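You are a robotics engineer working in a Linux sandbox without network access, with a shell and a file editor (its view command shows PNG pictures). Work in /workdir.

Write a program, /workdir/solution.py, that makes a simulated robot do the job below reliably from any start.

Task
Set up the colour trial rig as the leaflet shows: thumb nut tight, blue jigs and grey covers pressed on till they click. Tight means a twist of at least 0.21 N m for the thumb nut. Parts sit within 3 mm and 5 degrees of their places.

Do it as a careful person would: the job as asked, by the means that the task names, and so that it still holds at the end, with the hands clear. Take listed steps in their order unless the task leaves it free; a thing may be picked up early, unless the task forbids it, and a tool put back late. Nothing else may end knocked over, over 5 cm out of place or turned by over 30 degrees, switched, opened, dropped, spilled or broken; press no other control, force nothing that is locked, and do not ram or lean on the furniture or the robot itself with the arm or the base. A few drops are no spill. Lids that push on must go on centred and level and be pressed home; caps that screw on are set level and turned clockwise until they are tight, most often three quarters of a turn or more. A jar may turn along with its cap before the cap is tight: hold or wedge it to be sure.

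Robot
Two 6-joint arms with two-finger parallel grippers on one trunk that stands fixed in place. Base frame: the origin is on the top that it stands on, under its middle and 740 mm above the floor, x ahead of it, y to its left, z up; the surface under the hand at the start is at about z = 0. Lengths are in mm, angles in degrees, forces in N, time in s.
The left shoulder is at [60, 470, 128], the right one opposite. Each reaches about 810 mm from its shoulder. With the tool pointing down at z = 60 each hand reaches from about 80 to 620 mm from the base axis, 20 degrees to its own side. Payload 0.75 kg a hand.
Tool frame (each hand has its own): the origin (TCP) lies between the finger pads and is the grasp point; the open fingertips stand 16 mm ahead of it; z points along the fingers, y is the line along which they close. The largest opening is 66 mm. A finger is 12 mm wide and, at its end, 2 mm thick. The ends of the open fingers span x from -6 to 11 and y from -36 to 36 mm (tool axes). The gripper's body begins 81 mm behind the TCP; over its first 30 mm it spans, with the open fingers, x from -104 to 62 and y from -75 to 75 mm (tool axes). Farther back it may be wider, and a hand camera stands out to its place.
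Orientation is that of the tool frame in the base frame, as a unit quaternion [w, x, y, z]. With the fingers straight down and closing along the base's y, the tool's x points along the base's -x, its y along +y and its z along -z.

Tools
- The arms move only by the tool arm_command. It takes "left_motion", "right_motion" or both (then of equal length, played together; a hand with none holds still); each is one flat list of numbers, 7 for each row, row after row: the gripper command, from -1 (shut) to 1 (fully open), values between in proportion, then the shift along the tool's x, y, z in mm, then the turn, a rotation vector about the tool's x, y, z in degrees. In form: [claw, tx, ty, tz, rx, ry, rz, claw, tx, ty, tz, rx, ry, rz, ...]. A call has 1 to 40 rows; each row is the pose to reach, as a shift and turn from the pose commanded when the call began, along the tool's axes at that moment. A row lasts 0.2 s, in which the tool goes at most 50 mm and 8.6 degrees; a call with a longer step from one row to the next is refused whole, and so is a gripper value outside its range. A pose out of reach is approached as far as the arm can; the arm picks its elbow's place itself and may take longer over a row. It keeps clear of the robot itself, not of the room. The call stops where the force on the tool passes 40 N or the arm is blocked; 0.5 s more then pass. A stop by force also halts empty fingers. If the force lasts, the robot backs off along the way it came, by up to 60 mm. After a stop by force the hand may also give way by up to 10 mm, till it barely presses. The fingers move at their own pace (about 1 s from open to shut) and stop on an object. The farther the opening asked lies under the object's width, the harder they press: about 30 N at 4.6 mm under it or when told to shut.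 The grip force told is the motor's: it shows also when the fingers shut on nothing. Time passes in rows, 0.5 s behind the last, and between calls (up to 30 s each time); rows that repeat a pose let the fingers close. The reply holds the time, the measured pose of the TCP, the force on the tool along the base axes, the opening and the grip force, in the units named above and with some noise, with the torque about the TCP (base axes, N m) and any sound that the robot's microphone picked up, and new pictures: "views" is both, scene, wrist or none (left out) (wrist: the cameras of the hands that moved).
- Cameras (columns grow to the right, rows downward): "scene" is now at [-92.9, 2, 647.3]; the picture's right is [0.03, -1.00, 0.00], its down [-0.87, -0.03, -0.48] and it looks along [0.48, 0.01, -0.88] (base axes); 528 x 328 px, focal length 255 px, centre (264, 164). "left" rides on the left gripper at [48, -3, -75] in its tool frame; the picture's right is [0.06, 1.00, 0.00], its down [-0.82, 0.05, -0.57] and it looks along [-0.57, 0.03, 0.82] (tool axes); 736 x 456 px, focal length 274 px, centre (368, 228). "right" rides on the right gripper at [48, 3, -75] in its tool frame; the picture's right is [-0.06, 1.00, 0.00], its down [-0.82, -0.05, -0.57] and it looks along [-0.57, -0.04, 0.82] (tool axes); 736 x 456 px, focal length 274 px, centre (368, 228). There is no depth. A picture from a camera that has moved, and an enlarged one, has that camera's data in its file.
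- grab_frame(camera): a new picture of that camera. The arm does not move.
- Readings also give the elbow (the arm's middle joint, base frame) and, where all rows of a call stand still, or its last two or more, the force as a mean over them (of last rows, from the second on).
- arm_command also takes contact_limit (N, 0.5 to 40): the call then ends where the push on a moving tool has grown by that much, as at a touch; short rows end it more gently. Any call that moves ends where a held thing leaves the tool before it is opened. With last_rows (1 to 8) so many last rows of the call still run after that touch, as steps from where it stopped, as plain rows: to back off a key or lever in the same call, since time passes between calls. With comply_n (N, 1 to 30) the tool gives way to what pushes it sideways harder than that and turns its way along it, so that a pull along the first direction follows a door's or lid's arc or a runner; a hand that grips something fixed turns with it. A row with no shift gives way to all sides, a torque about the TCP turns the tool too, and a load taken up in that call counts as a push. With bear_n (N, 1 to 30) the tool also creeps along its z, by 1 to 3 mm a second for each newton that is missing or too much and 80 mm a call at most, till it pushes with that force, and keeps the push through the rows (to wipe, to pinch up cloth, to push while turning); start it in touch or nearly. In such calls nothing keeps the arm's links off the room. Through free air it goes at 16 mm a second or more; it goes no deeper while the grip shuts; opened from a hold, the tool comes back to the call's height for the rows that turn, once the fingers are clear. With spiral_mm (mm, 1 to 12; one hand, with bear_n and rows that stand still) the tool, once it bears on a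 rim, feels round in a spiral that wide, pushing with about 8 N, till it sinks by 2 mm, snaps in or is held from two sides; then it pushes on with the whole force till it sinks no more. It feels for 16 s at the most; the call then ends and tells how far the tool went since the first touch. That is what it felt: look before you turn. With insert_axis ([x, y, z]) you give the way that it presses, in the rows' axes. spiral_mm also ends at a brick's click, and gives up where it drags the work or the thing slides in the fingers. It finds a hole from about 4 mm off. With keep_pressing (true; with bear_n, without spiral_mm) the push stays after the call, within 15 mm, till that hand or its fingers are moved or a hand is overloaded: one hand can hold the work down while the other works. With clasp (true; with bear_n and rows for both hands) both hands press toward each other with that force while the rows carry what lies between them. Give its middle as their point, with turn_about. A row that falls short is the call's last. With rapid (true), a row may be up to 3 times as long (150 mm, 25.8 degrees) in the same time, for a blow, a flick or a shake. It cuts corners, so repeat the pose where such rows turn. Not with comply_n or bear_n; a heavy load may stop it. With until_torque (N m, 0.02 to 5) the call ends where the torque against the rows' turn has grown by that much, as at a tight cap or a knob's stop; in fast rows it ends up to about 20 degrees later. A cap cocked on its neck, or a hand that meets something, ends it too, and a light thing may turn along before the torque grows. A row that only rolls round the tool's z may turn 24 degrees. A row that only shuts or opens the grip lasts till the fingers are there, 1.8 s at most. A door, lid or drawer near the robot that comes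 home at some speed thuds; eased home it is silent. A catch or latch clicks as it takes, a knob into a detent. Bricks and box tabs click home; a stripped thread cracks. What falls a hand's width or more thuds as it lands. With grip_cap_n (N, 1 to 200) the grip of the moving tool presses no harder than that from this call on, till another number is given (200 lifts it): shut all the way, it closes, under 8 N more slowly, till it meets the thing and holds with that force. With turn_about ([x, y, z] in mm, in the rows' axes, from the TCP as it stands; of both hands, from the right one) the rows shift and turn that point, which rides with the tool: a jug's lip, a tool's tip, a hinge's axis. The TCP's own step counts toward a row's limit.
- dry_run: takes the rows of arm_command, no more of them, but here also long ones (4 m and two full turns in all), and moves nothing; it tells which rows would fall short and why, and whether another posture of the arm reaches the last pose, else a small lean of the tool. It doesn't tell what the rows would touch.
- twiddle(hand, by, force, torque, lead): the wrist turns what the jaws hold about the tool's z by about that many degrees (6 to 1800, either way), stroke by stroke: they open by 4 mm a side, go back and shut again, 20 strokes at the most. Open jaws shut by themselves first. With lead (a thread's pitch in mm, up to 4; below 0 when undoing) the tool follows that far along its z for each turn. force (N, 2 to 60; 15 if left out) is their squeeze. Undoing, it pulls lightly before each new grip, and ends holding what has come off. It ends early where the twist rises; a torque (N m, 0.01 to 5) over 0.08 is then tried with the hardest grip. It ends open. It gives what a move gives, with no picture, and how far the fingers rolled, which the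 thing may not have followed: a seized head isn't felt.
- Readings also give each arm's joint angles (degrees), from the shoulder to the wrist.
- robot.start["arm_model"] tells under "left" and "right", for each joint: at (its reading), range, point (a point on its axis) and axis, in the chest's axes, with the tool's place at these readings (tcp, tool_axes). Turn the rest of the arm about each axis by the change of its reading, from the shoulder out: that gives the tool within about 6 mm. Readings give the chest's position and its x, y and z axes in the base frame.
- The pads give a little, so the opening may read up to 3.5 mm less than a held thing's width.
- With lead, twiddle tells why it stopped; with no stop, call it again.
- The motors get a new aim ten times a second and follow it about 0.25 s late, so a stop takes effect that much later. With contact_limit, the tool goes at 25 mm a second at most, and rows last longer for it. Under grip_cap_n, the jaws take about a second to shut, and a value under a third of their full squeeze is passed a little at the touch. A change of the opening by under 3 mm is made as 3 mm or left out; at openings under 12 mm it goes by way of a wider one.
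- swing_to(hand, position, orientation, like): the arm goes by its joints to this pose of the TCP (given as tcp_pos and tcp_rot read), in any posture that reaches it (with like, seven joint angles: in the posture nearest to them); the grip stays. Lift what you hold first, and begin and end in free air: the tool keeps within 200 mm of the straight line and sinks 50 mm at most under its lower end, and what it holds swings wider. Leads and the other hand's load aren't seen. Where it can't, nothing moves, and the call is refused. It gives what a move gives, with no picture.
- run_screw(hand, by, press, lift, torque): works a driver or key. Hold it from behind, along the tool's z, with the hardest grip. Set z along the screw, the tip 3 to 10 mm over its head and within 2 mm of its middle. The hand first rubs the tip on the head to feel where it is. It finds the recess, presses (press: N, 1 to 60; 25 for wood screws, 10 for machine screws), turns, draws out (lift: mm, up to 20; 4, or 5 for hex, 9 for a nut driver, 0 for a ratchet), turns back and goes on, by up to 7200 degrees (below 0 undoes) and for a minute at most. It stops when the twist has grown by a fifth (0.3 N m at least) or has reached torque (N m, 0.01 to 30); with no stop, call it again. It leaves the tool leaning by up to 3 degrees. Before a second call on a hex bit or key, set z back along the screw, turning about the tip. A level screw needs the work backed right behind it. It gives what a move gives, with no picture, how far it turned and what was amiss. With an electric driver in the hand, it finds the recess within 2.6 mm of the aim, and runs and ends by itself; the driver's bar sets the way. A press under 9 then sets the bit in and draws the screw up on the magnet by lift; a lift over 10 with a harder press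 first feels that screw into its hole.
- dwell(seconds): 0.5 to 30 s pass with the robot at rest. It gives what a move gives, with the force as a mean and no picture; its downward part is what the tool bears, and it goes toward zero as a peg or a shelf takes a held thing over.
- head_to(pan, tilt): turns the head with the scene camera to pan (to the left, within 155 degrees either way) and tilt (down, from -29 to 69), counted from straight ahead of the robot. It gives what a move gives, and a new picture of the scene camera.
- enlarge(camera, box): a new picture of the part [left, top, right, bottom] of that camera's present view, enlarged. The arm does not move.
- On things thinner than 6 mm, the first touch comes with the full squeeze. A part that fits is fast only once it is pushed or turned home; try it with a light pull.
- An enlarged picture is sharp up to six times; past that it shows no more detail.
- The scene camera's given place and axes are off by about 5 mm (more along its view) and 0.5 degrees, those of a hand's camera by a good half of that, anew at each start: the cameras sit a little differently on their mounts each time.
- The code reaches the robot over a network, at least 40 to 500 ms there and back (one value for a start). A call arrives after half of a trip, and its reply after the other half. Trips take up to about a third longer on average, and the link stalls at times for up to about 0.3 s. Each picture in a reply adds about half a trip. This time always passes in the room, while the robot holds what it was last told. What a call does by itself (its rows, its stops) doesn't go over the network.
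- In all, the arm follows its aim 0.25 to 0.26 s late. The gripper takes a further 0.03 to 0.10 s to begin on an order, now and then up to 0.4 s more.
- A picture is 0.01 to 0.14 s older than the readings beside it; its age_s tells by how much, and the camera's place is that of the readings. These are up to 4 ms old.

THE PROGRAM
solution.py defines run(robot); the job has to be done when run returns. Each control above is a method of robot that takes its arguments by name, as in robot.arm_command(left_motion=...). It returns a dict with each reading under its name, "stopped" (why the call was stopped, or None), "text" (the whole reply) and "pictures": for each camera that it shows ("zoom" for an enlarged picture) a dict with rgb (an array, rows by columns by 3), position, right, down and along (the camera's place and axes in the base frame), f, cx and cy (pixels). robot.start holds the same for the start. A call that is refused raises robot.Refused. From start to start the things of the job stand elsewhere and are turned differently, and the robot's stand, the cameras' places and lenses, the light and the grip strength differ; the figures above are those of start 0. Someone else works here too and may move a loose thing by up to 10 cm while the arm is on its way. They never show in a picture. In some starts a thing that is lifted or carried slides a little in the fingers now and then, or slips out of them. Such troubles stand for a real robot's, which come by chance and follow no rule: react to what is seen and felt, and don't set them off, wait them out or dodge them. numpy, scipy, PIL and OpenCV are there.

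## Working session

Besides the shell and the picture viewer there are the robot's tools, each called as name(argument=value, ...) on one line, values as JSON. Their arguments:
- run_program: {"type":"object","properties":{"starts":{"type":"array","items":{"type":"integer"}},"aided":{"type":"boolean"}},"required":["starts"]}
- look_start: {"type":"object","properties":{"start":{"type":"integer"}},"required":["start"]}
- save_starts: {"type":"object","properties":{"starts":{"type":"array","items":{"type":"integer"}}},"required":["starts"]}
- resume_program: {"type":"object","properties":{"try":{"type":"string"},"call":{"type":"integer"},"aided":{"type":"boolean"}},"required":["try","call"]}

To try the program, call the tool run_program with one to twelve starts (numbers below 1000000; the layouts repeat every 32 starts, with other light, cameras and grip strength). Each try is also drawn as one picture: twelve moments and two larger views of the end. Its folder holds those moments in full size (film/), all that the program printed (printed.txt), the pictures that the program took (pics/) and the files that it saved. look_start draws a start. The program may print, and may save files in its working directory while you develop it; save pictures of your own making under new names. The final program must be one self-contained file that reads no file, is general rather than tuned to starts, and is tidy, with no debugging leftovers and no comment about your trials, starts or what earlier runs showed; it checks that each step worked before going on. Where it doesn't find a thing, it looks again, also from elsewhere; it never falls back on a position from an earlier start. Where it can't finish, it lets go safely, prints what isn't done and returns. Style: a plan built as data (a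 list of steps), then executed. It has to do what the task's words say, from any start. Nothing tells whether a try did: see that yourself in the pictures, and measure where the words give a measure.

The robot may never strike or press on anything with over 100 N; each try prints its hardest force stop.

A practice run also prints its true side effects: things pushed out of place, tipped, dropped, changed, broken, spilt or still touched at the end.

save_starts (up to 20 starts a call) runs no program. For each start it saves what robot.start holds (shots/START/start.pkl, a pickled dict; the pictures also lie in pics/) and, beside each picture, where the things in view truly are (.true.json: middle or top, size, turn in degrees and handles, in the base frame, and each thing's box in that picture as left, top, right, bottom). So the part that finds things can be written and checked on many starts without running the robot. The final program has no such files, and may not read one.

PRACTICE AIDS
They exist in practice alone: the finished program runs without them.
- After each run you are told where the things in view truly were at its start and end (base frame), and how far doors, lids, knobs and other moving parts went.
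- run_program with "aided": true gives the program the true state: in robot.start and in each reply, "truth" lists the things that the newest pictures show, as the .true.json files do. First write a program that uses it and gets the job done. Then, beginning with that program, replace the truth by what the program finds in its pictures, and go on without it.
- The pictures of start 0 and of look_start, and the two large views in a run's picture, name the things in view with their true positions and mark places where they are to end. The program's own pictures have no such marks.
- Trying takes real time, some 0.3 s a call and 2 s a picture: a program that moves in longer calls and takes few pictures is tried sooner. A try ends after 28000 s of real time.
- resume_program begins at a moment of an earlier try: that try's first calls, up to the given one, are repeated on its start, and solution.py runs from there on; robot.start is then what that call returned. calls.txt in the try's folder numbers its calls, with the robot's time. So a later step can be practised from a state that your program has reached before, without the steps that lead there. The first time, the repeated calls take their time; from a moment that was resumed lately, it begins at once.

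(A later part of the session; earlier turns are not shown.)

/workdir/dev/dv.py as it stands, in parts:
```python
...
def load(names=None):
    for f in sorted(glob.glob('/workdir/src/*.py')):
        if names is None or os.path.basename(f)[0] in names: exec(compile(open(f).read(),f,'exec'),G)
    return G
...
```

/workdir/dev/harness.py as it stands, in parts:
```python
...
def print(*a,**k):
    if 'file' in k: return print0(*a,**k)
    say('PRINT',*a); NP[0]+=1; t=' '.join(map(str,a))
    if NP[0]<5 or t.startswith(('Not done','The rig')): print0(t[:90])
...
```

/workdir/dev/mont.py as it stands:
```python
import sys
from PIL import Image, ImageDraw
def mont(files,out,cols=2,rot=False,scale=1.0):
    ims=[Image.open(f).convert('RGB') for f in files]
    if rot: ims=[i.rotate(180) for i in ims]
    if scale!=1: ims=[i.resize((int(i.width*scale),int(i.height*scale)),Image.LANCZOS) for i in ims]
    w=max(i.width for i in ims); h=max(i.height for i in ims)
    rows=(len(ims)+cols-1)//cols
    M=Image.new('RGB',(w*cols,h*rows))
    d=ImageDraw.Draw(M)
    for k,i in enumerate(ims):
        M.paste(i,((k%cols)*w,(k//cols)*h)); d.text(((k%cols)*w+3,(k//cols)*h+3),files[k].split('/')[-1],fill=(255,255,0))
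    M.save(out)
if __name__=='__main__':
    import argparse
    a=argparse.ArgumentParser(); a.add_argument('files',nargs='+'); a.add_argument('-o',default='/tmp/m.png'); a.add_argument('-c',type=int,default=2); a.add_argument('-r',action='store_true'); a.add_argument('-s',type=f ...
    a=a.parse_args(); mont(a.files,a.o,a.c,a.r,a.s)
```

```bash
cd /workdir && awk -F'[][]' '$2>=715 && $2<=790' runs/030_start2/trace.txt | cut -c1-180
```

```text
[715]   r n=1 to [291.4  54.2 216.4] err [0.6 2.3 1.3] 0.9deg F [1. 3. 3.] Mz 0.07 w 23.4 
[716]   r n=1 to [291.4  54.2 216.4] err [0.5 1.4 1.1] 0.3deg F [ -7. -11.  -4.] Mz -0.02 w 23.4 
[717]   r n=1 to [291.4  54.2 216.4] err [-1.2 -0.8  1.1] 0.2deg F [ 7. 14.  5.] Mz 0.01 w 23.4 
[718]   r n=7 to [291.4  54.2 205.4] err [-0.9  0.5 11. ] 1.4deg F [ 6. 10.  8.] Mz 0.04 w 23.4 
[719]   r n=3 to [291.4  54.2 216.4] err [-0.8  0.7  0.6] 0.3deg F [ -6. -11.  -4.] Mz -0.01 w 23.4 
[720]   r n=1 to [291.4  54.2 216.4] err [-0.8  0.5  0.7] 0.3deg F [-5. -9. -4.] Mz -0.02 w 23.4 
[721]   r n=1 to [291.4  54.2 216.4] err [-0.1  0.1  1.3] 0.1deg F [-3. -5. -1.] Mz -0.02 w 23.4 
[722]   r n=7 to [291.4  54.2 205.4] err [-1.6 -0.1 11.3] 1.2deg F [ 6. 11. 10.] Mz 0.02 w 23.4 
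[723]   r n=3 to [292.7  54.2 216.4] err [-1.   0.4  0.8] 0.6deg F [-4. -7. -1.] Mz 0.02 w 23.4 
[724]   r n=1 to [292.7  54.2 216.4] err [-1.2  0.7  0.6] 0.1deg F [-1.  0.  4.] Mz 0.04 w 23.4 
[725]   r n=1 to [292.7  54.2 216.4] err [-0.7  0.4  0.9] 0.3deg F [0. 2. 5.] Mz 0.08 w 23.4 
[726]   r n=1 to [292.7  54.2 216.4] err [-0.5 -0.9  1.4] 0.3deg F [ 7. 14.  6.] Mz 0.09 w 23.4 
[727]   r n=7 to [292.7  54.2 205.4] err [-1.4 -0.3 10.8] 1.4deg F [4. 6. 7.] Mz 0.05 w 23.4 
[728]   r n=3 to [290.1  54.2 216.4] err [ 0.5 -0.4  0.3] 0.4deg F [ -6. -10.  -1.] Mz 0.02 w 23.4 
[729]   r n=1 to [290.1  54.2 216.4] err [0.5 0.7 0.6] 0.2deg F [-5. -8. -2.] Mz 0.01 w 23.4 
[730]   r n=1 to [290.1  54.2 216.4] err [ 0.3 -0.9  0.9] 0.2deg F [5. 9. 4.] Mz -0.07 w 23.4 
[731]   r n=1 to [290.1  54.2 216.4] err [ 0.3 -0.5  0.5] 0.3deg F [-2. -2.  4.] Mz -0.02 w 23.4 
[732]   r n=6 to [290.1  54.2 205.4] err [ 0.1 -0.7 10.8] 1.1deg F [ 5.  9. 12.] Mz 0.00 w 23.4 
[733]   r n=3 to [292.   55.4 216.4] err [-0.1  0.9  0.4] 0.1deg F [ -7. -11.  -1.] Mz 0.00 w 23.4 
[734]   r n=1 to [292.   55.4 216.4] err [-0.8 -1.   0.7] 0.2deg F [ 6. 13.  7.] Mz 0.02 w 23.4 
[735]   r n=1 to [292.   55.4 216.4] err [0.9 0.9 0.6] 0.3deg F [ -5. -10.  -2.] Mz 0.01 w 23.4 
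[736]   r n=1 to [292.   55.4 216.4] err [-0.1 -0.1  0.8] 0.2deg F [ 8. 13.  7.] Mz 0.07 w 23.4 
[737]   r n=6 to [292.   55.4 205.4] err [-0.1 -0.3 10.8] 1.2deg F [ 6. 10. 10.] Mz 0.02 w 23.4 
[738]   r n=3 to [290.7  53.1 216.4] err [0.8 1.2 0.2] 0.6deg F [-4. -7. -1.] Mz -0.07 w 23.4 
[739]   r n=1 to [290.7  53.1 216.4] err [0.5 0.4 0.5] 0.4deg F [-4. -5.  1.] Mz -0.04 w 23.4 
[740]   r n=1 to [290.7  53.1 216.4] err [ 0.1 -1.2  1.1] 0.3deg F [3. 8. 3.] Mz -0.04 w 23.4 
[741]   r n=1 to [290.7  53.1 216.4] err [ 0.  -1.   0.5] 0.3deg F [-1. -1.  3.] Mz -0.11 w 23.4 
[742]   r n=6 to [290.7  53.1 205.4] err [-0.4 -0.3 10.7] 0.9deg F [ 5. 11. 12.] Mz 0.02 w 23.4 
[743]   r n=1 to [290.7  55.4 216.4] err [ 0.5 -0.1  0.4] 0.2deg F [-6. -9. -0.] Mz 0.00 w 23.4 
[744]   r n=1 to [290.7  55.4 216.4] err [ 0.1 -0.5  0.3] 0.1deg F [ 7. 12.  7.] Mz 0.00 w 23.4 
[745]   r n=6 to [290.7  55.4 205.4] err [-0.1 -0.6 10.5] 1.1deg F [ 6. 10. 10.] Mz 0.03 w 23.4 
[746]   r n=3 to [292.   53.1 216.4] err [-1.3  0.3 -0.1] 0.2deg F [ -6. -10.  -0.] Mz -0.01 w 23.4 
[747]   r n=1 to [292.   53.1 216.4] err [-0.5  1.5  0.2] 0.5deg F [-3. -2.  6.] Mz 0.02 w 23.4 
[748]   r n=1 to [292.   53.1 216.4] err [-1.2 -1.5  0.4] 0.0deg F [ 5. 11.  6.] Mz 0.07 w 23.4 
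[749]   r n=1 to [292.   53.1 216.4] err [0.5 1.1 0.1] 0.2deg F [-6. -9.  0.] Mz -0.04 w 23.4 
[750]   r n=6 to [292.   53.1 205.4] err [-0.8 -0.4 10.6] 1.0deg F [3. 8. 8.] Mz 0.04 w 23.4 
[751]   r n=1 to [293.9  54.2 216.4] err [-0.6  0.5 -0.1] 0.4deg F [-6. -8.  0.] Mz 0.01 w 23.4 
[752]   r n=1 to [293.9  54.2 216.4] err [-0.9  0.   0.3] 0.3deg F [ -7. -10.  -1.] Mz 0.02 w 23.4 
[753]   r n=1 to [293.9  54.2 216.4] err [0.  0.5 0.4] 0.3deg F [5. 9. 5.] Mz 0.04 w 23.4 
[754]   r n=1 to [293.9  54.2 216.4] err [ 0.2 -1.3  0.3] 0.2deg F [ 6. 14.  7.] Mz 0.02 w 23.4 
[755]   r n=6 to [293.9  54.2 205.4] err [-1.1 -0.1 10.5] 1.0deg F [ 5. 10. 10.] Mz 0.03 w 23.4 
[756]   r n=3 to [288.9  54.2 216.4] err [ 1.5 -0.4 -0.1] 0.3deg F [-5. -9. -0.] Mz -0.01 w 23.4 
[757]   r n=1 to [288.9  54.2 216.4] err [ 1.1 -0.7  0.2] 0.4deg F [4. 8. 3.] Mz 0.01 w 23.4 
[758]   r n=1 to [288.9  54.2 216.4] err [ 1.  -0.8  0.1] 0.2deg F [5. 8. 4.] Mz 0.00 w 23.4 
[759]   r n=1 to [288.9  54.2 216.4] err [ 0.8  0.9 -0.4] 0.4deg F [ -4. -10.   0.] Mz 0.00 w 23.4 
[760]   r n=6 to [288.9  54.2 205.4] err [-0.1  0.5 10. ] 1.2deg F [ 5. 10. 11.] Mz -0.02 w 23.4 
[761]   r n=3 to [292.6  56.4 216.4] err [-0.4  1.4 -0.1] 0.1deg F [ -6. -10.  -1.] Mz -0.06 w 23.4 
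[762]   r n=1 to [292.6  56.4 216.4] err [-0.6 -0.3 -0.2] 0.2deg F [ 7. 13.  7.] Mz 0.03 w 23.4 
[763]   r n=1 to [292.6  56.4 216.4] err [-0.5 -0.2 -0.3] 0.1deg F [-4. -8. -0.] Mz 0.05 w 23.4 
[764]   r n=1 to [292.6  56.4 216.4] err [-0.2  0.7 -0.2] 0.3deg F [ -7. -11.  -2.] Mz -0.04 w 23.4 
[765]   r n=6 to [292.6  56.4 205.4] err [-1.1 -0.6 10.1] 1.1deg F [3. 6. 7.] Mz -0.02 w 23.4 
[766]   r n=3 to [290.1  52.1 216.4] err [ 0.3  0.1 -0.1] 0.3deg F [4. 7. 1.] Mz -0.05 w 23.4 
[767]   r n=6 to [290.1  52.1 205.4] err [ 0.1 -1.  10.3] 1.3deg F [2. 5. 8.] Mz -0.03 w 23.4 
[768]   r n=3 to [290.1  56.4 216.4] err [ 0.2 -1.1 -0.5] 0.2deg F [ -5. -10.  -1.] Mz -0.01 w 23.4 
[769]   r n=1 to [290.1  56.4 216.4] err [ 0.   0.1 -0.4] 0.2deg F [ -5. -10.  -1.] Mz -0.03 w 23.4 
[770]   r n=6 to [290.1  56.4 205.4] err [-0.1 -0.9 10.1] 1.0deg F [ 6. 10. 10.] Mz 0.04 w 23.4 
[771]   r n=3 to [292.6  52.1 216.4] err [-0.8  1.7 -0.1] 0.3deg F [ -5. -10.  -1.] Mz -0.05 w 23.4 
[772]   r n=1 to [292.6  52.1 216.4] err [ 0.   0.9 -0. ] 0.3deg F [ 7. 12.  5.] Mz -0.03 w 23.4 
[773]   r n=1 to [292.6  52.1 216.4] err [-0.8 -1.2  0.2] 0.3deg F [ 7. 13.  7.] Mz 0.08 w 23.4 
[774]   r n=1 to [292.6  52.1 216.4] err [ 1.4 -0.  -0.2] 0.3deg F [ -6. -10.  -1.] Mz -0.06 w 23.4 
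[775]   r n=6 to [292.6  52.1 205.4] err [ 0.1 -0.8 10.2] 1.1deg F [4. 6. 8.] Mz 0.00 w 23.4 
[776] TROUBLE the near left cover does not go on @ [('put_on', 1985), ('thread_on', 1970)]
[776] PRINT Could not put on the near left cover: the near left cover does not go on.
[778]   r n=5 to [292.7  51.  235.6] err [ 1.3 -1.3 -6.6] 1.0deg F [ -7. -13.  -6.] Mz -0.02 w 23.4 
[779]   r n=34 to [ 328.2 -356.9   43.2] err [-3.3 -3.8 -1.8] 0.7deg F [-0. -1.  3.] Mz 0.05 w 23.4 
[780]  grip 0.59 n=143 change [ 0.7 -0.1 -0.4 -0.   0.6  0.2]
[781]   r n=3 to [ 328.2 -356.9   43.8] err [ 0.  -1.3 -0.7] 0.4deg F [-3. -2. -2.] Mz 0.05 w 23.4 
[782]   r n=4 to [ 328.2 -356.9   37.3] err [-0.5  0.  -0.1] 0.4deg F [0. 0. 2.] Mz -0.08 w 23.4 
[783]   open 39.2 -> 39.5  0N moved [-0.   0.1 -1. ]
[784]   r n=7 to [ 347.5 -334.2   88.2] err [ 0.3 -1.4 -1.1] 0.3deg F [-1. -1. -4.] Mz 0.01 w 39.5 
[785]  stock 0.6s cover 0.66 [ 320 -364   16] t0 d2.8
[786]   r n=1 to [ 347.8 -335.6   87.1] err [-0.  -0.1  0.6] 0.1deg F [ 1.  1. -0.] Mz -0.02 w 39.5 
[787]   r n=16 to [ 200. -520.  300.] err [2.3 1.4 4.3] 0.7deg F [ 3. -1.  3.] Mz -0.05 w 39.5 
```

```bash
cd /workdir && awk -F'[][]' '$2>=672 && $2<=714' runs/030_start2/trace.txt | cut -c1-200; ls runs/030_start2 | grep -E "v_0(69|70|71|78)"
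```

```text
[672]  drift [-0.05 -0.89  0.16 -0.03 -0.02 -0.  ]
[672]  sight far left cover 0.92 n=147  (374.8 65.7 150.0 | tilt 0.5 yaw -87.6) moved [-0.4  2.3 -1.1]
[672] INSPECT far left cover h 1.4 yaw -87.6 []
[672] STEP press_home far left cover cpu 120
[673]   r n=24 to [ 200. -520.  300.] err [ 0.8 -0.8 -1.7] 0.4deg F [ 3. -1.  3.] Mz 0.01 w 39.5 
[674]   l n=23 to [376.1  62.3 241.3] err [ 0.7  1.1 -0.9] 0.1deg F [-6.  8. -5.] Mz 0.04 w 38.8 
[675]  drift [ 1.5  -1.67  1.27  0.06 -0.15 -0.08]
[675]  sight far left cover 0.96 n=171  (376.0 61.8 151.8 | tilt 0.5 yaw -87.7) moved [-0.4 -0.4 -0.5]
[676]   l n=3 to [376.2  59.7 230.7] err [-0.5 -0.4  0.4] 0.2deg F [ 10. -13.   6.] Mz -0.04 w 38.8 
[677]   l n=5 to [376.2  59.7 196.7] err [-1.1  0.  -0. ] 0.2deg F [  9. -12.   5.] Mz -0.04 w 38.8 
[678]   l n=5 to [376.2  59.7 182.7] err [ 0.2 -0.4  1. ] 0.3deg F [  7. -11.   4.] Mz 0.01 w 38.8 
[679]   l n=1 to [376.2  59.7 182.7] err [-1.1  1.4 -2. ] 0.5deg F [-0.  0.  2.] Mz 0.03 w 38.8 
[680]   l n=1 to [376.2  59.7 182.7] err [ 1.3 -1.2 -0.7] 0.4deg F [-7.  9. -3.] Mz 0.04 w 38.8 
[681]   l n=1 to [376.2  59.7 182.7] err [ 0.5 -0.6 -0.1] 0.3deg F [  9. -11.   3.] Mz -0.01 w 38.8 
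[682]   open 0.0 -> 23.8  29N moved [-0.8  1.2  0.3]
[683]    !! arm_command None {'heard': 'snap'} 
[683]   l n=1 to [375.9  60.3 182.9] err [-0.5  0.6 -1.6] 0.7deg F [-4.  6.  2.] Mz -0.01 w 23.8 (0, 0, -4)
[684]   l n=1 to [375.4  60.9 181.2] err [-0.3  0.1  1.7] 0.4deg F [-2.  3. -0.] Mz -0.01 w 23.8 
[685]   open 39.2 -> 39.5  0N moved [ 0.2 -0.2 -1.2]
[686]   l n=7 to [375.8  61.2 241.7] err [-1.1  1.3 -1. ] 0.6deg F [-7.  7. -4.] Mz -0.06 w 39.5 
[686] STEP turn_round far left cover cpu 121
[687]  drift [ 2.77 -3.46  1.96  0.08 -0.11 -0.02]
[687]  sight far left cover 0.97 n=163  (376.5 59.9 150.5 | tilt 2.0 yaw -87.3) moved [-1.2 -0.  -1.5]
[687] INSPECT far left cover h -1.7 yaw -87.3 []
[688]   l n=4 to [375.5  74.8 240. ] err [ 0.2 -1.6  4.4] 0.5deg F [  7. -10.   4.] Mz 0.01 w 39.5 
[689]  drift [-1.3   0.    0.17 -0.    0.   -0.02]
[689]  sight far left cover 0.29 n=177 NONE (375.5 64.0 150.1 | tilt 0.6 yaw -85.1) moved [1.5 0.  0. ]
[690]   l n=3 to [373.8  72.4 228.4] err [-0.9  0.3 -1.3] 0.1deg F [  9. -10.   4.] Mz -0.04 w 39.5 
[691]   l n=5 to [374.1  66.5 194.9] err [ 0.8  0.5 -1.2] 0.3deg F [ 1. -1.  3.] Mz -0.03 w 39.5 
[692]   l n=5 to [374.2  64.1 181.1] err [ 0.4  0.5 -0.4] 0.3deg F [ 2. -0.  3.] Mz 0.00 w 39.5 
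[693]   open 0.0 -> 24.1  14N moved [-0.6 -0.5 -2. ]
[694]   l n=3 to [374.2  64.1 181.1] err [-0.2 -0.2 -0.9] 0.3deg F [ 4. -5. -0.] Mz -0.02 w 24.1 
[695]   open 39.2 -> 38.8  0N moved [-0.3  0.2  0.7]
[696]   l n=7 to [374.2  74.8 240. ] err [ 0.5 -0.6  1. ] 0.0deg F [-7.  7. -5.] Mz 0.00 w 38.8 
[697]  drift [ 0.11 -0.58  0.76  0.02 -0.18 -0.04]
[697]  sight far left cover 0.91 n=169  (374.5 61.6 147.8 | tilt 1.7 yaw -89.0) moved [-0.3 -1.4 -3. ]
[697] INSPECT far left cover h -0.8 yaw -89.0 []
[697] STEP put_on near left cover cpu 123
[697] MOVE 2.0s primed cover [ 325. -364.   13.] right to (335.1 -246.8 4.7 | tilt 22.0 yaw -60.0) cost 8.2 grasp 9 open 40.58320137979413 40.58320137979413 [ 50.  -7. 134. -35.  60.  23.] [ 37.  34. 
[697] CARRY primed cover right grasp 9 (336.4 -374.5 12.9 | tilt 90.1 yaw -132.6) to (335.1 -246.8 4.7 | tilt 22.0 yaw -60.0)
[698]   l n=22 to [200. 520. 300.] err [-1.5  0.7 -3.4] 0.4deg F [3. 1. 3.] Mz 0.03 w 38.8 
[699]   r n=17 to [ 299.1 -337.2   79.1] err [1.7 0.6 0.8] 0.5deg F [ 0. -0.  4.] Mz -0.11 w 39.5 
[700]  stock 0.6s cover 0.66 [ 324 -365   16] t0 d3.1
[700] MOVE 0.1s primed cover [ 324. -365.   16.] right final cost 4.3 grasp 5 open 39.2 39.2 [ 31.  18. 101. -10.  90. -17.] [ 61.  27.  58.  16.  70. 148.]
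[701]   r n=9 to [ 348.6 -336.3   80.2] err [ 1.2  1.  -0.2] 0.5deg F [-5. -3. -0.] Mz 0.02 w 39.5 
[702]  stock 0.6s cover 0.65 [ 323 -363   16] t0 d2.8
[703]   r n=3 to [ 344.  -338.9   69.8] err [ 0.3 -0.6 -0.9] 0.3deg F [-2.  0.  2.] Mz 0.02 w 39.5 
[704]   r n=5 to [ 332.8 -351.7   40.4] err [-1.3  1.1  0.6] 0.2deg F [0. 1. 3.] Mz -0.05 w 39.5 
[705]   r n=5 to [ 328.2 -356.9   28.2] err [0.3 0.  0.9] 0.2deg F [1. 0. 2.] Mz -0.05 w 39.5 
[706]   open 0.0 -> 23.4  29N moved [-0.1 -0.3 -0.9]
[707]  grip 0.58 n=150 change [ 2.8 -0.  -4.7 -0.5  5.6  0.8]
[708]   r n=4 to [ 328.4 -357.2   43.1] err [ 0.4 -0.1 -1.2] 0.4deg F [-0. -0. -5.] Mz 0.01 w 23.4 
[709]   r n=37 to [290.7  55.5 223.8] err [-1.2 -1.9 -0.7] 1.0deg F [ 7. 12.  4.] Mz 0.05 w 23.4 
[710]  grip 0.73 n=144 change [-2.8  0.1  5.9  0.3  6.6 -1.1]
[710]  drift [ 0.34 -0.7  -0.14  0.    0.    0.04]
[710]  sight near left jig 0.00 n=0 NONE (290.1 62.0 79.3 | tilt 0.6 yaw -89.1) moved [0. 0. 0.]
[711]   r n=4 to [291.   55.  215.8] err [0.4 0.9 2.4] 0.5deg F [ -6. -12.  -4.] Mz -0.03 w 23.4 
[712]  grip 0.72 n=141 change [-0.9 -0.4  5.   0.5 -1.2 -0.5]
[712]  drift [ 0.44 -0.76 -0.5  -0.04 -0.04  0.01]
[712]  sight near left jig 0.00 n=0 NONE (290.1 62.0 78.8 | tilt 0.6 yaw -89.1) moved [0. 0. 0.]
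[713]   r n=3 to [291.4  54.2 220.4] err [ 1.6 -0.7 -1.5] 0.4deg F [ 8. 15.  5.] Mz 0.00 w 23.4 
[714]   r n=1 to [291.4  54.2 216.4] err [ 0.7 -0.7  1. ] 0.2deg F [ 8. 13.  5.] Mz 0.03 w 23.4 
v_0697_sight.jpg
v_0700_stock.jpg
v_0702_stock.jpg
v_0707_grip.jpg
v_0710_grip.jpg
v_0710_sight.jpg
v_0712_grip.jpg
v_0712_sight.jpg
v_0780_grip.jpg
v_0785_stock.jpg
```

```bash
cd /workdir && python3 dev/mont.py runs/030_start2/v_0700_stock.jpg runs/030_start2/v_0702_stock.jpg runs/030_start2/v_0707_grip.jpg runs/030_start2/v_0712_grip.jpg runs/030_start2/v_0689_sight.jpg runs/030_start2/v_0785_stock.jpg -c 2; cat > /tmp/a.py <<'E'
import pickle
for d in pickle.load(open('/workdir/runs/030_start2/log.pkl','rb')):
    if 600<d['call'] and 'truth' in d:
        print(d['call'],[(t['centre'],t['yaw'],t['tilt']) for t in d['truth'] if 'cover' in t['name'] and t['centre'][2]<100])
E
python3 /tmp/a.py | grep -v "\[\]" | cut -c1-170 | awk 'NR%2==1' | head -50
```

```text
612 [([110.0, -228.0, 12.0], -16.0, 90), ([299.0, -338.0, 12.0], 63.0, 90), ([348.0, -178.0, 12.0], 99.0, 90)]
619 [([110.0, -228.0, 12.0], -16.0, 90), ([299.0, -338.0, 12.0], 63.0, 90), ([349.0, -178.0, 13.0], 99.0, 92)]
644 [([110.0, -228.0, 12.0], -16.0, 90), ([325.0, -365.0, 16.0], 47.0, 175), ([309.0, -306.0, 12.0], 47.0, 90)]
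652 [([110.0, -228.0, 12.0], -16.0, 90), ([325.0, -365.0, 16.0], 47.0, 175), ([309.0, -306.0, 12.0], 47.0, 90)]
659 [([110.0, -228.0, 12.0], -16.0, 90), ([325.0, -365.0, 16.0], 47.0, 175), ([309.0, -306.0, 12.0], 47.0, 90)]
664 [([110.0, -228.0, 12.0], -16.0, 90), ([325.0, -365.0, 16.0], 47.0, 175), ([309.0, -306.0, 12.0], 47.0, 90)]
675 [([110.0, -228.0, 12.0], -16.0, 90), ([325.0, -365.0, 16.0], 47.0, 175), ([309.0, -306.0, 12.0], 47.0, 90)]
689 [([110.0, -228.0, 12.0], -16.0, 90), ([325.0, -365.0, 16.0], 47.0, 175), ([309.0, -306.0, 12.0], 47.0, 90)]
700 [([110.0, -228.0, 12.0], -16.0, 90), ([325.0, -365.0, 16.0], 47.0, 175), ([309.0, -306.0, 12.0], 47.0, 90)]
707 [([110.0, -228.0, 12.0], -16.0, 90), ([324.0, -364.0, 16.0], 47.0, 180), ([198.0, -350.0, 12.0], -129.0, 90)]
712 [([110.0, -228.0, 12.0], -16.0, 90), ([198.0, -350.0, 12.0], -129.0, 90)]
785 [([110.0, -228.0, 12.0], -16.0, 90), ([321.0, -366.0, 20.0], 49.0, 175), ([198.0, -350.0, 12.0], -129.0, 90)]
803 [([110.0, -228.0, 12.0], -16.0, 90), ([321.0, -366.0, 20.0], 49.0, 175), ([198.0, -350.0, 12.0], -129.0, 90)]
808 [([110.0, -228.0, 12.0], -16.0, 90), ([321.0, -366.0, 20.0], 49.0, 175), ([198.0, -350.0, 12.0], -129.0, 90)]
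816 [([110.0, -228.0, 12.0], -16.0, 90), ([321.0, -366.0, 20.0], 49.0, 175), ([198.0, -350.0, 12.0], -129.0, 90)]
823 [([110.0, -228.0, 12.0], -16.0, 90), ([321.0, -366.0, 20.0], 49.0, 175), ([198.0, -350.0, 12.0], -129.0, 90)]
831 [([110.0, -228.0, 12.0], -16.0, 90), ([321.0, -366.0, 20.0], 49.0, 175), ([198.0, -350.0, 12.0], -129.0, 90)]
841 [([110.0, -228.0, 12.0], -16.0, 90), ([321.0, -366.0, 20.0], 49.0, 175), ([198.0, -350.0, 12.0], -129.0, 90)]
853 [([110.0, -228.0, 12.0], -16.0, 90), ([321.0, -366.0, 20.0], 49.0, 175), ([198.0, -350.0, 12.0], -129.0, 90)]
861 [([110.0, -228.0, 12.0], -16.0, 90), ([321.0, -366.0, 20.0], 49.0, 175), ([198.0, -350.0, 12.0], -129.0, 90)]
869 [([110.0, -228.0, 12.0], -16.0, 90), ([321.0, -366.0, 20.0], 49.0, 175), ([198.0, -350.0, 12.0], -129.0, 90)]
877 [([110.0, -228.0, 12.0], -16.0, 90), ([321.0, -366.0, 20.0], 49.0, 175), ([198.0, -350.0, 12.0], -129.0, 90)]
885 [([110.0, -228.0, 12.0], -16.0, 90), ([321.0, -366.0, 20.0], 49.0, 175), ([198.0, -350.0, 12.0], -129.0, 90)]
892 [([110.0, -228.0, 12.0], -16.0, 90), ([321.0, -366.0, 20.0], 49.0, 175), ([198.0, -350.0, 12.0], -129.0, 90)]
897 [([110.0, -228.0, 12.0], -16.0, 90), ([321.0, -366.0, 20.0], 49.0, 175), ([198.0, -350.0, 12.0], -129.0, 90)]
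907 [([110.0, -228.0, 12.0], -16.0, 90), ([321.0, -366.0, 20.0], 49.0, 175), ([198.0, -350.0, 12.0], -129.0, 90)]
932 [([110.0, -228.0, 12.0], -16.0, 90), ([321.0, -366.0, 20.0], 49.0, 175), ([198.0, -350.0, 12.0], -129.0, 90)]
936 [([110.0, -228.0, 12.0], -16.0, 90), ([321.0, -366.0, 20.0], 49.0, 175), ([198.0, -350.0, 12.0], -129.0, 90)]
1001 [([321.0, -366.0, 34.0], 50.0, 172)]
1023 [([322.0, -366.0, 19.0], 51.0, 175)]
1026 [([322.0, -366.0, 19.0], 51.0, 175)]
1044 [([322.0, -366.0, 19.0], 51.0, 175)]
1053 [([322.0, -362.0, 33.0], 50.0, 180)]
1075 [([323.0, -363.0, 16.0], 52.0, 180)]
1151 [([319.0, -370.0, 32.0], 52.0, 170)]
1173 [([322.0, -366.0, 21.0], 52.0, 171)]
1176 [([322.0, -366.0, 21.0], 52.0, 171)]
1194 [([322.0, -366.0, 21.0], 52.0, 171)]
1198 [([322.0, -366.0, 21.0], 52.0, 171)]
1216 [([322.0, -366.0, 21.0], 52.0, 171)]
1220 [([322.0, -366.0, 21.0], 52.0, 171)]
1224 [([322.0, -366.0, 21.0], 52.0, 171)]
1233 [([338.0, -248.0, 41.0], -60.0, 146)]
1240 [([310.0, -263.0, 12.0], -60.0, 90)]
1248 [([153.0, -88.0, 38.0], 180.0, 23)]
1271 [([154.0, -84.0, 16.0], 180.0, 0)]
```

View /tmp/m.png

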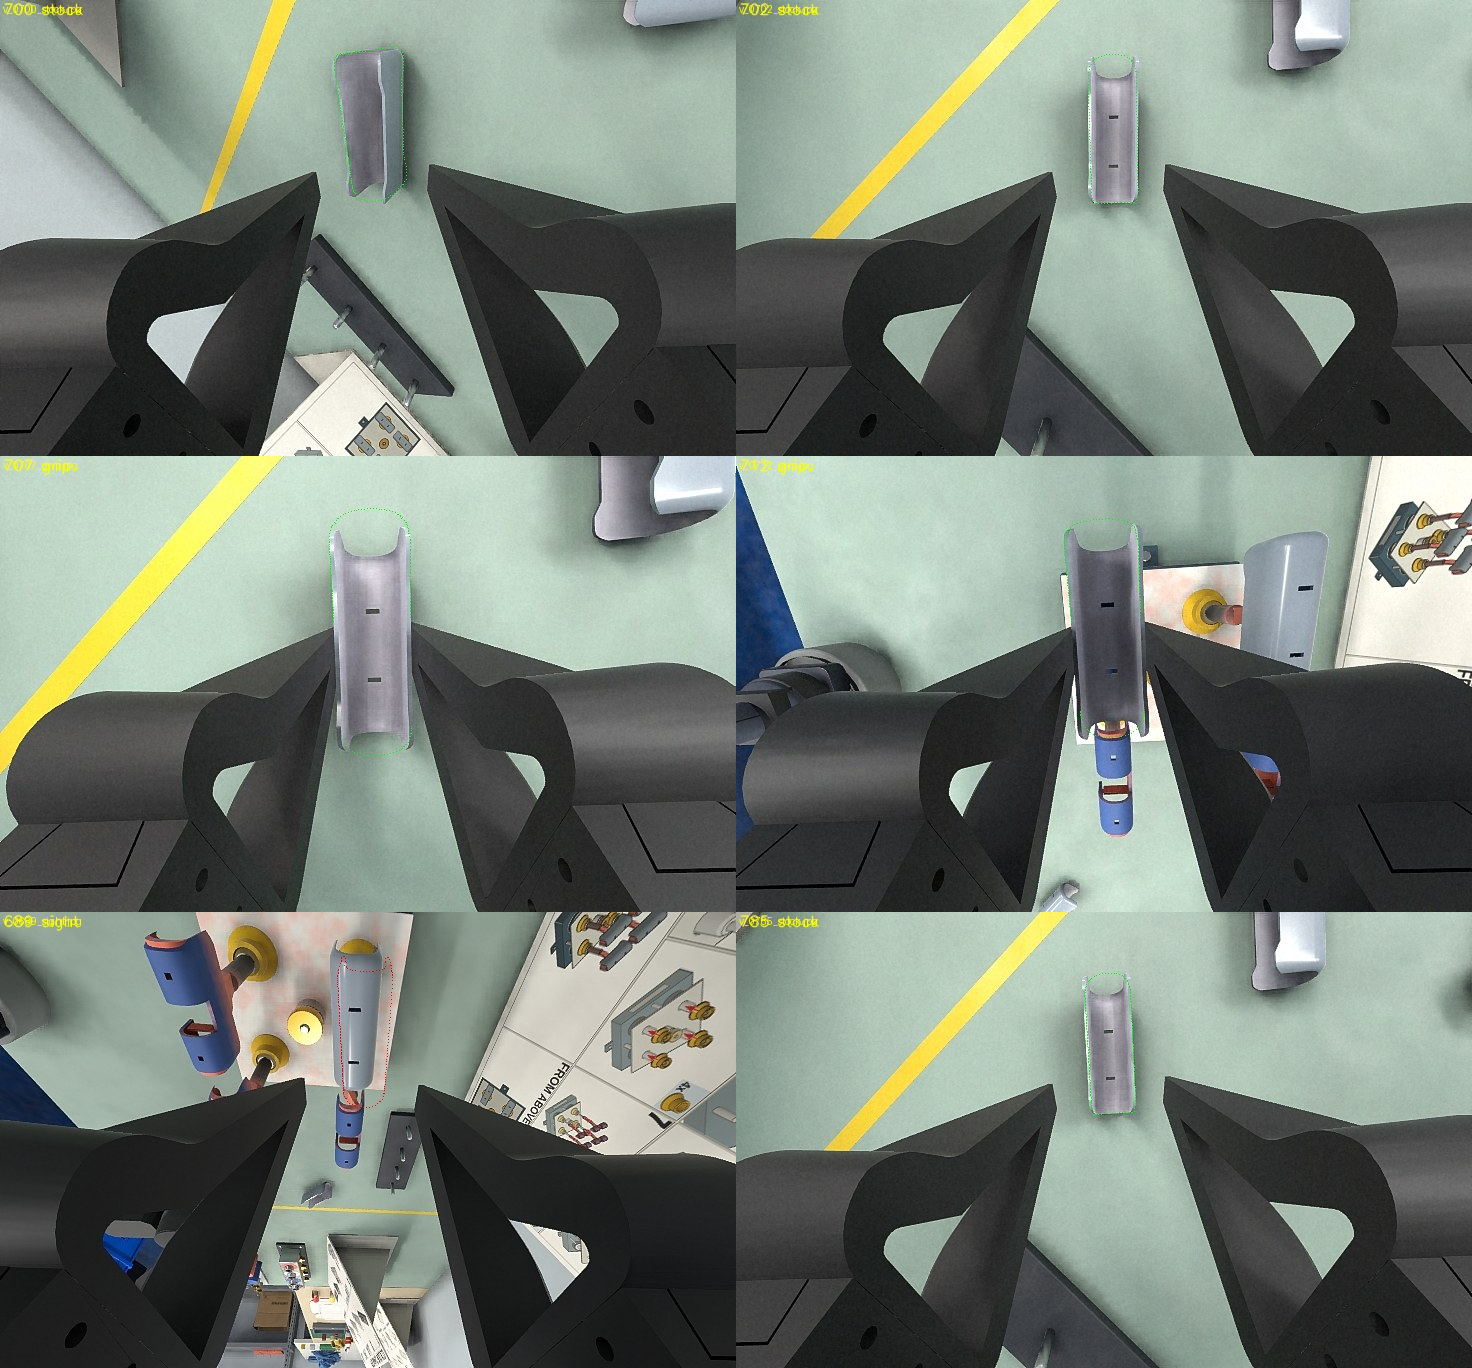

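```bash
cd /workdir && awk -F'[][]' '$2>=634 && $2<=658' runs/030_start8/trace.txt | grep -v TEXT | cut -c1-210; echo; awk -F'[][]' '$2>=822 && $2<=885' runs/030_start8/trace.txt | grep -v TEXT| cut -c1-190
```

```text
[634]   r n=3 to [ 132.2 -100.8   37.2] err [ 0.3 -0.1  0.6] 0.4deg F [ 0. -1.  1.] Mz 0.00 w 34.0 
[635]   r n=4 to [ 132.2 -100.8   30.7] err [ 0.3  0.1 -1.4] 0.3deg F [0. 3. 2.] Mz -0.03 w 34.0 
[636]   open 40.6 -> 40.8  0N moved [-0.  -0.2 -0.3]
[637]   r n=8 to [132.5 -64.   76.3] err [ 2.   0.1 -0.3] 0.3deg F [ -2. -11.  -1.] Mz 0.03 w 40.8 
[638]  stock 0.6s  GONE primed cover
[638]  stock 1.2s cover 0.00 [ 104 -235   13] t90 d0.0
[638] MOVE 2.2s primed cover [ 373. -401.   12.] right to (132.9 -106.3 4.7 | tilt 22.0 yaw -30.0) cost 9.9 grasp 9 open 40.58320137979413 40.58320137979413 [ 30. -18. 145. -35.  35. -23.] [ 74.  37.  79.   9. 
[638] CARRY primed cover right grasp 9 (387.9 -403.9 12.5 | tilt 90.0 yaw -101.6) to (132.9 -106.3 4.7 | tilt 22.0 yaw -30.0)
[639]   r n=26 to [ 336.8 -391.3   78.7] err [-1.1 -1.9  2. ] 0.5deg F [0. 1. 3.] Mz -0.12 w 40.8 
[640]  stock 0.7s cover 0.93 [ 372 -400   13] t90 d0.6
[641]   r n=3 to [ 342.3 -391.9   68.4] err [-0.8  0.1 -0.6] 0.3deg F [-0.  1.  3.] Mz -0.16 w 40.8 
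[642]   r n=5 to [ 358.9 -395.3   38.9] err [ 0.4 -0.4 -0.7] 0.4deg F [-5. -1.  1.] Mz -0.17 w 40.8 
[643]   r n=5 to [ 365.8 -396.7   26.8] err [ 0.3 -0.2 -0.3] 0.3deg F [-5. -1.  3.] Mz -0.14 w 40.8 
[644]   open 0.0 -> 34.0  33N moved [0.5 0.2 0.3]
[645]  grip 0.83 n=169 change [ 0.2  1.5 -1.8 -0.7  0.5  0.1]
[646]   r n=4 to [ 366.6 -396.7   41.8] err [-0.3  0.  -2.6] 0.6deg F [ 1. -1. -6.] Mz 0.11 w 34.0 
[647]   r n=30 to [ 133.4 -101.1   46.1] err [-0.4 -4.1  8. ] 0.9deg F [ 0. -7. 20.] Mz 0.03 w 34.0 
[648]  grip 0.83 n=150 change [ 1.6  0.  -0.7 -0.2 -8.4 -0.6]
[649]   r n=4 to [ 133.4 -101.1   37.6] err [ 0.3  3.  16. ] 1.2deg F [ -2. -15.  34.] Mz 0.10 w 33.7 
[650]    !! arm_command stopped in row 4 (right hand): the force on the tool passed its limit at 42 N (the readings are from after the stop); the commanded pose is now the measured one {'stopped in row 4 (right
[650]   r n=8 to [ 133.4 -101.1   31.1] err [ 0.1  3.1 22.8] 1.2deg F [-0. -0.  3.] Mz 0.04 w 34.0 
[650] TROUBLE the right arm stopped: stopped in row 4 (right hand): the force on the tool passed its limit at 42 N (the readings are from after the stop); the commanded pose is now the measured one @ [('set_dow
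[650] PRINT Could not put on the far left cover: the right arm stopped: stopped in row 4 (right hand): the force on the tool passed its limit at 42 N (the readings are from after the stop); the commanded pose i
[652]   r n=1 to [133.4 -97.9  54.1] err [0.  0.  0.1] 0.0deg F [-0. -2.  0.] Mz 0.01 w 34.0 
[653]   r n=30 to [ 365.8 -396.7   41.8] err [-0.4 -0.2  2.7] 0.6deg F [0. 1. 2.] Mz -0.06 w 34.0 
[654]  grip 0.84 n=148 change [ 0.3 -0.  -0.4  0.1 -0.9  0.1]
[655]   r n=3 to [ 365.8 -396.7   35.6] err [ 0.5 -0.8 -0.1] 0.3deg F [0. 1. 3.] Mz -0.11 w 34.0 
[656]   r n=4 to [ 365.8 -396.7   29.1] err [0.7 1.1 0.7] 0.6deg F [-1.  2.  7.] Mz -0.16 w 34.0 
[657]   open 40.6 -> 40.8  0N moved [-1.3  0.6 -1.5]
[658]   r n=8 to [ 335.8 -389.    80.3] err [-0.5  0.4 -2.2] 0.6deg F [ 2.  0. -5.] Mz 0.12 w 40.8 

[822]   open 39.2 -> 39.4  0N moved [-0.   0.2 -1.3]
[823]   r n=7 to [ 375.4 -122.7  240.5] err [-0.9 -0.6  0.3] 0.2deg F [-7. -9. -6.] Mz 0.05 w 39.4 
[824]  drift [ 0.26  0.13  0.23  0.27 -0.09 -0.17]
[824]  sight far right cover 0.99 n=170  (374.5 -124.3 150.0 | tilt 2.0 yaw -90.0) moved [-0.3 -0.2 -2.1]
[824] INSPECT far right cover h -1.6 yaw -89.8 [([381.0, -124.0, 169.0], 90.0, 0)]
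[824] STEP press_home far right cover cpu 139
[825]   r n=1 to [ 375.1 -121.6  242.3] err [0.7 0.2 0.8] 0.1deg F [-8. -8. -5.] Mz -0.03 w 39.4 
[826]  drift [-0.08  0.05  0.34  0.27 -0.03 -0.21]
[826]  sight far right cover 0.96 n=172  (374.3 -125.4 151.6 | tilt 0.3 yaw -90.1) moved [-0.3 -0.7 -0.6]
[827]   r n=3 to [ 374.4 -123.4  230.5] err [ 0.1 -0.7 -0.2] 0.2deg F [ 9. 11.  5.] Mz -0.01 w 39.4 
[828]   r n=5 to [ 374.4 -123.4  196.5] err [ 0.3 -0.2 -0.2] 0.1deg F [8. 9. 4.] Mz -0.01 w 39.4 
[829]   r n=5 to [ 374.4 -123.4  182.5] err [ 0.1 -0.3  1.1] 0.1deg F [7. 8. 2.] Mz -0.02 w 39.4 
[830]   r n=1 to [ 374.4 -123.4  182.5] err [-0.1 -0.2 -1.5] 0.2deg F [3. 4. 2.] Mz -0.01 w 39.4 
[831]   r n=1 to [ 374.4 -123.4  182.5] err [-0.4 -0.5 -0.4] 0.2deg F [-2. -3. -3.] Mz 0.06 w 39.4 
[832]   open 0.0 -> 23.5  33N moved [0.3 0.1 0.5]
[833]   r n=1 to [ 374.3 -123.7  182.6] err [-0.  -0.2 -3.4] 0.4deg F [-2. -1.  4.] Mz -0.02 w 23.5 (0, 0, -4)
[834]   r n=1 to [ 374.3 -123.7  182.6] err [ 0.  -0.2 -3.5] 0.4deg F [-0. -0.  9.] Mz -0.03 w 23.5 (0, 0, -7)
[835]   r n=1 to [ 374.3 -123.7  182.6] err [ 0.1 -0.3 -3.6] 0.3deg F [ 4.  5. 16.] Mz -0.01 w 23.5 (0, 0, -10)
[836]   r n=1 to [ 374.3 -123.7  182.6] err [ 0.1 -0.3 -3.7] 0.3deg F [ 2.  2. 17.] Mz -0.01 w 23.5 (0, 0, -13)
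[837]   r n=1 to [ 374.3 -123.7  182.6] err [-0.  -0.4 -3.7] 0.4deg F [-2. -2. 16.] Mz -0.01 w 23.5 (0, 0, -16)
[838]   r n=1 to [ 374.3 -123.7  182.6] err [ 0.1 -0.5 -3.7] 0.4deg F [ 0.  1. 22.] Mz -0.03 w 23.5 (0, 0, -19)
[839]   r n=1 to [ 374.3 -123.7  182.6] err [-0.  -0.5 -3.8] 0.4deg F [ 3.  3. 26.] Mz 0.00 w 23.5 (0, 0, -22)
[840]   r n=1 to [ 374.3 -123.7  182.6] err [-0.  -0.5 -3.8] 0.4deg F [ 3.  3. 30.] Mz 0.01 w 23.5 (0, 0, -25)
[841]   r n=1 to [ 374.3 -123.7  182.6] err [ 0.3 -0.5 -3.9] 0.4deg F [ 2.  2. 32.] Mz -0.03 w 23.5 (0, 0, -28)
[842]   r n=1 to [ 374.3 -123.7  182.6] err [ 0.2 -0.5 -4.1] 0.4deg F [-0. -1. 32.] Mz -0.02 w 23.5 (0, 0, -31)
[843]   r n=1 to [ 374.3 -123.7  182.6] err [-0.1 -0.4 -4.6] 0.5deg F [ 1.  1. 34.] Mz 0.02 w 23.5 (0, 0, -34)
[844]   r n=1 to [ 374.3 -123.7  182.6] err [ 0.1 -0.6 -5.4] 0.5deg F [ 2.  2. 36.] Mz -0.01 w 23.5 (0, 0, -37)
[845]   r n=1 to [ 374.3 -123.7  182.6] err [-0.  -0.8 -6.2] 0.6deg F [ 1.  1. 37.] Mz -0.03 w 23.5 (0, 0, -40)
[846]   r n=1 to [ 374.3 -123.7  182.6] err [ -0.4  -1.8 -10.6] 1.4deg F [-0. -1. 35.] Mz 0.00 w 23.5 (0, 0, -43)
[847]   r n=1 to [ 374.  -125.5  172. ] err [-0.7  0.2  0.6] 0.2deg F [ 4.  3. -0.] Mz 0.02 w 23.5 
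[848]   open 39.2 -> 39.4  0N moved [-0.3 -0.1  0.1]
[849]   r n=7 to [ 373.1 -125.3  232.7] err [ 0.6  0.9 -1.4] 0.1deg F [-7. -9. -5.] Mz 0.04 w 39.4 
[850]   r n=4 to [ 375.1 -109.1  241.3] err [ 0.1  0.1 -0.1] 0.4deg F [ -8. -11.  -7.] Mz 0.02 w 39.4 
[851]  drift [ 0.16  0.23  0.11  0.07 -0.02 -0.25]
[851]  sight far right cover 0.55 n=171 NONE (373.5 -126.5 151.9 | tilt 0.1 yaw -89.9) moved [-1.4 -2.5 -0.2]
[852]   r n=3 to [ 374.9 -111.5  229.6] err [0.4 0.7 1.2] 0.6deg F [10. 13.  6.] Mz -0.01 w 39.4 
[853]   r n=5 to [ 374.9 -117.4  196.1] err [-1.2 -0.6  1.4] 0.3deg F [ 8. 11.  3.] Mz -0.02 w 39.4 
[854]   r n=6 to [ 374.9 -119.8  182.3] err [0.8 0.9 0.8] 0.5deg F [ 7. 10.  3.] Mz -0.05 w 39.4 
[855]   open 0.0 -> 23.5  33N moved [-0.1 -0.1 -0.8]
[856]   r n=1 to [ 375.6 -118.9  182.4] err [-0.4  0.4 -0.5] 0.3deg F [ 2.  2. 13.] Mz -0.03 w 23.5 (0, 0, -4)
[857]   r n=1 to [ 375.6 -118.9  182.4] err [-0.3  0.4 -0.7] 0.3deg F [ 1.  1. 18.] Mz -0.01 w 23.5 (0, 0, -7)
[858]   r n=1 to [ 375.6 -118.9  182.4] err [-0.2  0.7 -0.7] 0.5deg F [ 2.  1. 21.] Mz -0.01 w 23.5 (0, 0, -10)
[859]   r n=1 to [ 375.6 -118.9  182.4] err [-0.2  0.5 -0.8] 1.0deg F [ 2.  2. 23.] Mz 0.00 w 23.5 (0, 0, -13)
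[860]   r n=1 to [ 375.6 -118.9  182.4] err [-0.3  0.6 -0.8] 1.1deg F [-0. -2. 25.] Mz 0.00 w 23.5 (0, 0, -16)
[861]   r n=1 to [ 375.6 -118.9  182.4] err [-0.3  0.4 -1.1] 1.5deg F [-2. -5. 26.] Mz 0.01 w 23.5 (0, 0, -19)
[862]   r n=1 to [ 375.6 -118.9  182.4] err [-0.4  0.2 -1.3] 1.6deg F [-1. -5. 28.] Mz 0.01 w 23.5 (0, 0, -22)
[863]   r n=1 to [ 375.6 -118.9  182.4] err [-0.4  0.6 -3.3] 1.9deg F [ 3. -0. 33.] Mz 0.00 w 23.5 (0, 0, -25)
[864]    !! arm_command stopped in row 3 (right hand): the force on the tool passed its limit at 40 N (the readings are from after the stop); the commanded pose is now the measured one {'sto
[864]   r n=1 to [ 375.6 -118.9  182.4] err [-0.6  0.8 -5.3] 2.1deg F [ 3.  1. 38.] Mz -0.03 w 23.5 (0, 0, -28)
[865]   r n=1 to [ 375.  -118.2  177.1] err [-0.  0.  0.] 0.0deg F [0. 0. 1.] Mz -0.03 w 23.5 
[866]   open 39.2 -> 39.4  0N moved [-0.4  0.   0.1]
[867]   r n=7 to [ 374.8 -107.7  236.3] err [ 0.1  0.2 -3.8] 0.4deg F [ -8. -12.  -7.] Mz 0.04 w 39.4 
[867] TROUBLE the far right cover has not clicked @ [('press_home', 2139)]
[867] PRINT Could not press home the far right cover: the far right cover has not clicked.
[869]   r n=1 to [ 375.  -107.3  232.6] err [0.1 0.5 0.5] 0.2deg F [7. 9. 6.] Mz -0.02 w 39.4 
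[870]   r n=21 to [ 200. -520.  300.] err [-1.4 -0.5 -0.3] 0.4deg F [ 3. -0.  4.] Mz -0.01 w 39.4 
[883]  stock 2.1s cover 0.84 [ 371 -399   13] t90 d0.0; cover 0.84 [ 375 -124  168] t0 d0.0
[883] STEP put_on far right cover cpu 143
[883] MOVE 0.1s primed cover [ 375. -124.  168.] right final cost 0.2 grasp 0 open 39.2 39.2 [ 48.  25.  53.   0. 103. -42.] [ 48.  24.  57.   0.  99. -42.]
[884]   r n=21 to [ 375.1 -121.6  241.3] err [ 0.1 -0.7 -1.2] 0.4deg F [-6. -7. -3.] Mz 0.05 w 39.4 
[885]  stock 0.9s cover 0.94 [ 374 -126  162] t4 d5.9
```

```bash
cd /workdir && awk -F'[][]' '($2>=408 && $2<=424) || ($2>=463 && $2<=476)' runs/030_start15/trace.txt | grep -v TEXT | cut -c1-230
```

```text
[408]   r n=23 to [ 200. -520.  300.] err [-3.1 -0.1  3.6] 0.6deg F [ 3. -1.  3.] Mz 0.03 w 26.6 
[409]   l n=23 to [362.8  66.2 239.6] err [ 1.5 -0.3 -0.7] 0.6deg F [-8.  9. -5.] Mz 0.03 w 33.7 
[410]  drift [ 0.67 -1.43  0.34 -0.11 -0.16 -0.08]
[410]  sight far left jig 0.90 n=117  (375.6 62.6 79.5 | tilt 0.6 yaw -179.1) moved [ 0.7 -1.1 -0. ]
[411]   l n=3 to [363.4  63.3 227.9] err [ 0.6 -0.9 -2.5] 0.4deg F [ 2. -3.  3.] Mz -0.05 w 33.7 
[412]   l n=5 to [363.4  63.3 193.9] err [-0.6  0.9  1.5] 0.3deg F [  8. -12.   3.] Mz 0.02 w 33.7 
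[413]   l n=6 to [363.4  63.3 179.9] err [ 0.3 -0.5  1.3] 0.2deg F [ 6. -7.  1.] Mz 0.03 w 33.7 
[414]   l n=1 to [363.4  63.3 179.9] err [ 0.5 -0.8 -1.3] 0.3deg F [ 5. -5.  2.] Mz -0.02 w 33.7 
[415]   l n=1 to [363.4  63.3 179.9] err [-0.9 -1.  -0.2] 0.3deg F [-4.  4. -3.] Mz 0.02 w 33.7 
[416]   l n=1 to [363.4  63.3 179.9] err [0.1 0.  0.1] 0.1deg F [-7.  8. -3.] Mz 0.01 w 33.7 
[417]   open 0.0 -> 19.1  12N moved [ 0.7 -0.2 -1.2]
[418]   l n=15 to [372.6  51.2 179.9] err [ 0.5  0.6 -1.1] 0.3deg F [ 1. -2.  2.] Mz -0.06 w 19.2 
[419]   open 34.0 -> 34.2  0N moved [ 0.  -0.5  0.5]
[419] TROUBLE the left arm cannot reach @ [('let_go', 1769), ('glide', 756), ('line', 750), ('posture', 643)]
[419] PRINT Could not turn the far left jig: the left arm cannot reach.
[421]   l n=7 to [373.2  51.2 219.4] err [-0.7  0.3  0.6] 0.2deg F [-8. 10. -6.] Mz 0.00 w 34.2 
[422]   l n=24 to [200. 520. 300.] err [ 0.2 -0.3  0.6] 0.3deg F [3. 1. 4.] Mz 0.01 w 34.2 
[463]   l n=22 to [200. 520. 300.] err [-1.4  0.8  1.3] 0.3deg F [1. 1. 3.] Mz 0.00 w 33.7 
[464]   r n=25 to [ 436.6 -141.5   87.9] err [-0.5  0.3 -3.1] 0.1deg F [1. 2. 2.] Mz -0.02 w 26.6 
[465]  stock 0.7s jig 0.82 [ 432 -139   15] t98 d2.7
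[466]   r n=3 to [ 436.9 -141.6   77.2] err [ 1.7 -0.6  1.1] 0.3deg F [-0. -0.  3.] Mz -0.01 w 26.6 
[467]   r n=5 to [ 440.1 -145.2   43.5] err [0.6 0.2 1.5] 0.3deg F [1. 1. 2.] Mz -0.03 w 26.6 
[468]   r n=6 to [ 441.4 -146.7   29.6] err [ 0.4 -0.3  1.3] 0.5deg F [2. 1. 2.] Mz -0.06 w 26.6 
[469]   r n=1 to [ 441.4 -146.7   29.6] err [-0.7 -0.1 -1.7] 0.3deg F [-3. -2.  1.] Mz -0.02 w 26.6 
[470]   r n=1 to [ 441.4 -146.7   29.6] err [-0.3  0.  -1.3] 0.5deg F [ 2.  2. -4.] Mz 0.04 w 26.6 
[471]   r n=1 to [ 441.4 -146.7   29.6] err [1.  0.2 2. ] 0.5deg F [ 8.  6. -2.] Mz -0.04 w 26.6 
[472]   open 0.0 -> 0.0  26N moved [0.5 0.6 4.9]
[472] TROUBLE the trial jig was missed @ [('put_on', 1980), ('fetch', 1818), ('carry_out', 1799), ('grip', 1739)]
[472] PRINT Could not put on the near left jig: the trial jig was missed.
[474]   r n=5 to [ 440.7 -143.8   56.4] err [-0.2  0.1  0.4] 0.3deg F [ 1.  1. -4.] Mz 0.04 w 0.0 
[475]   r n=26 to [ 200. -520.  300.] err [1.  0.7 1.1] 0.3deg F [ 3. -0.  3.] Mz 0.01 w 0.0 
```

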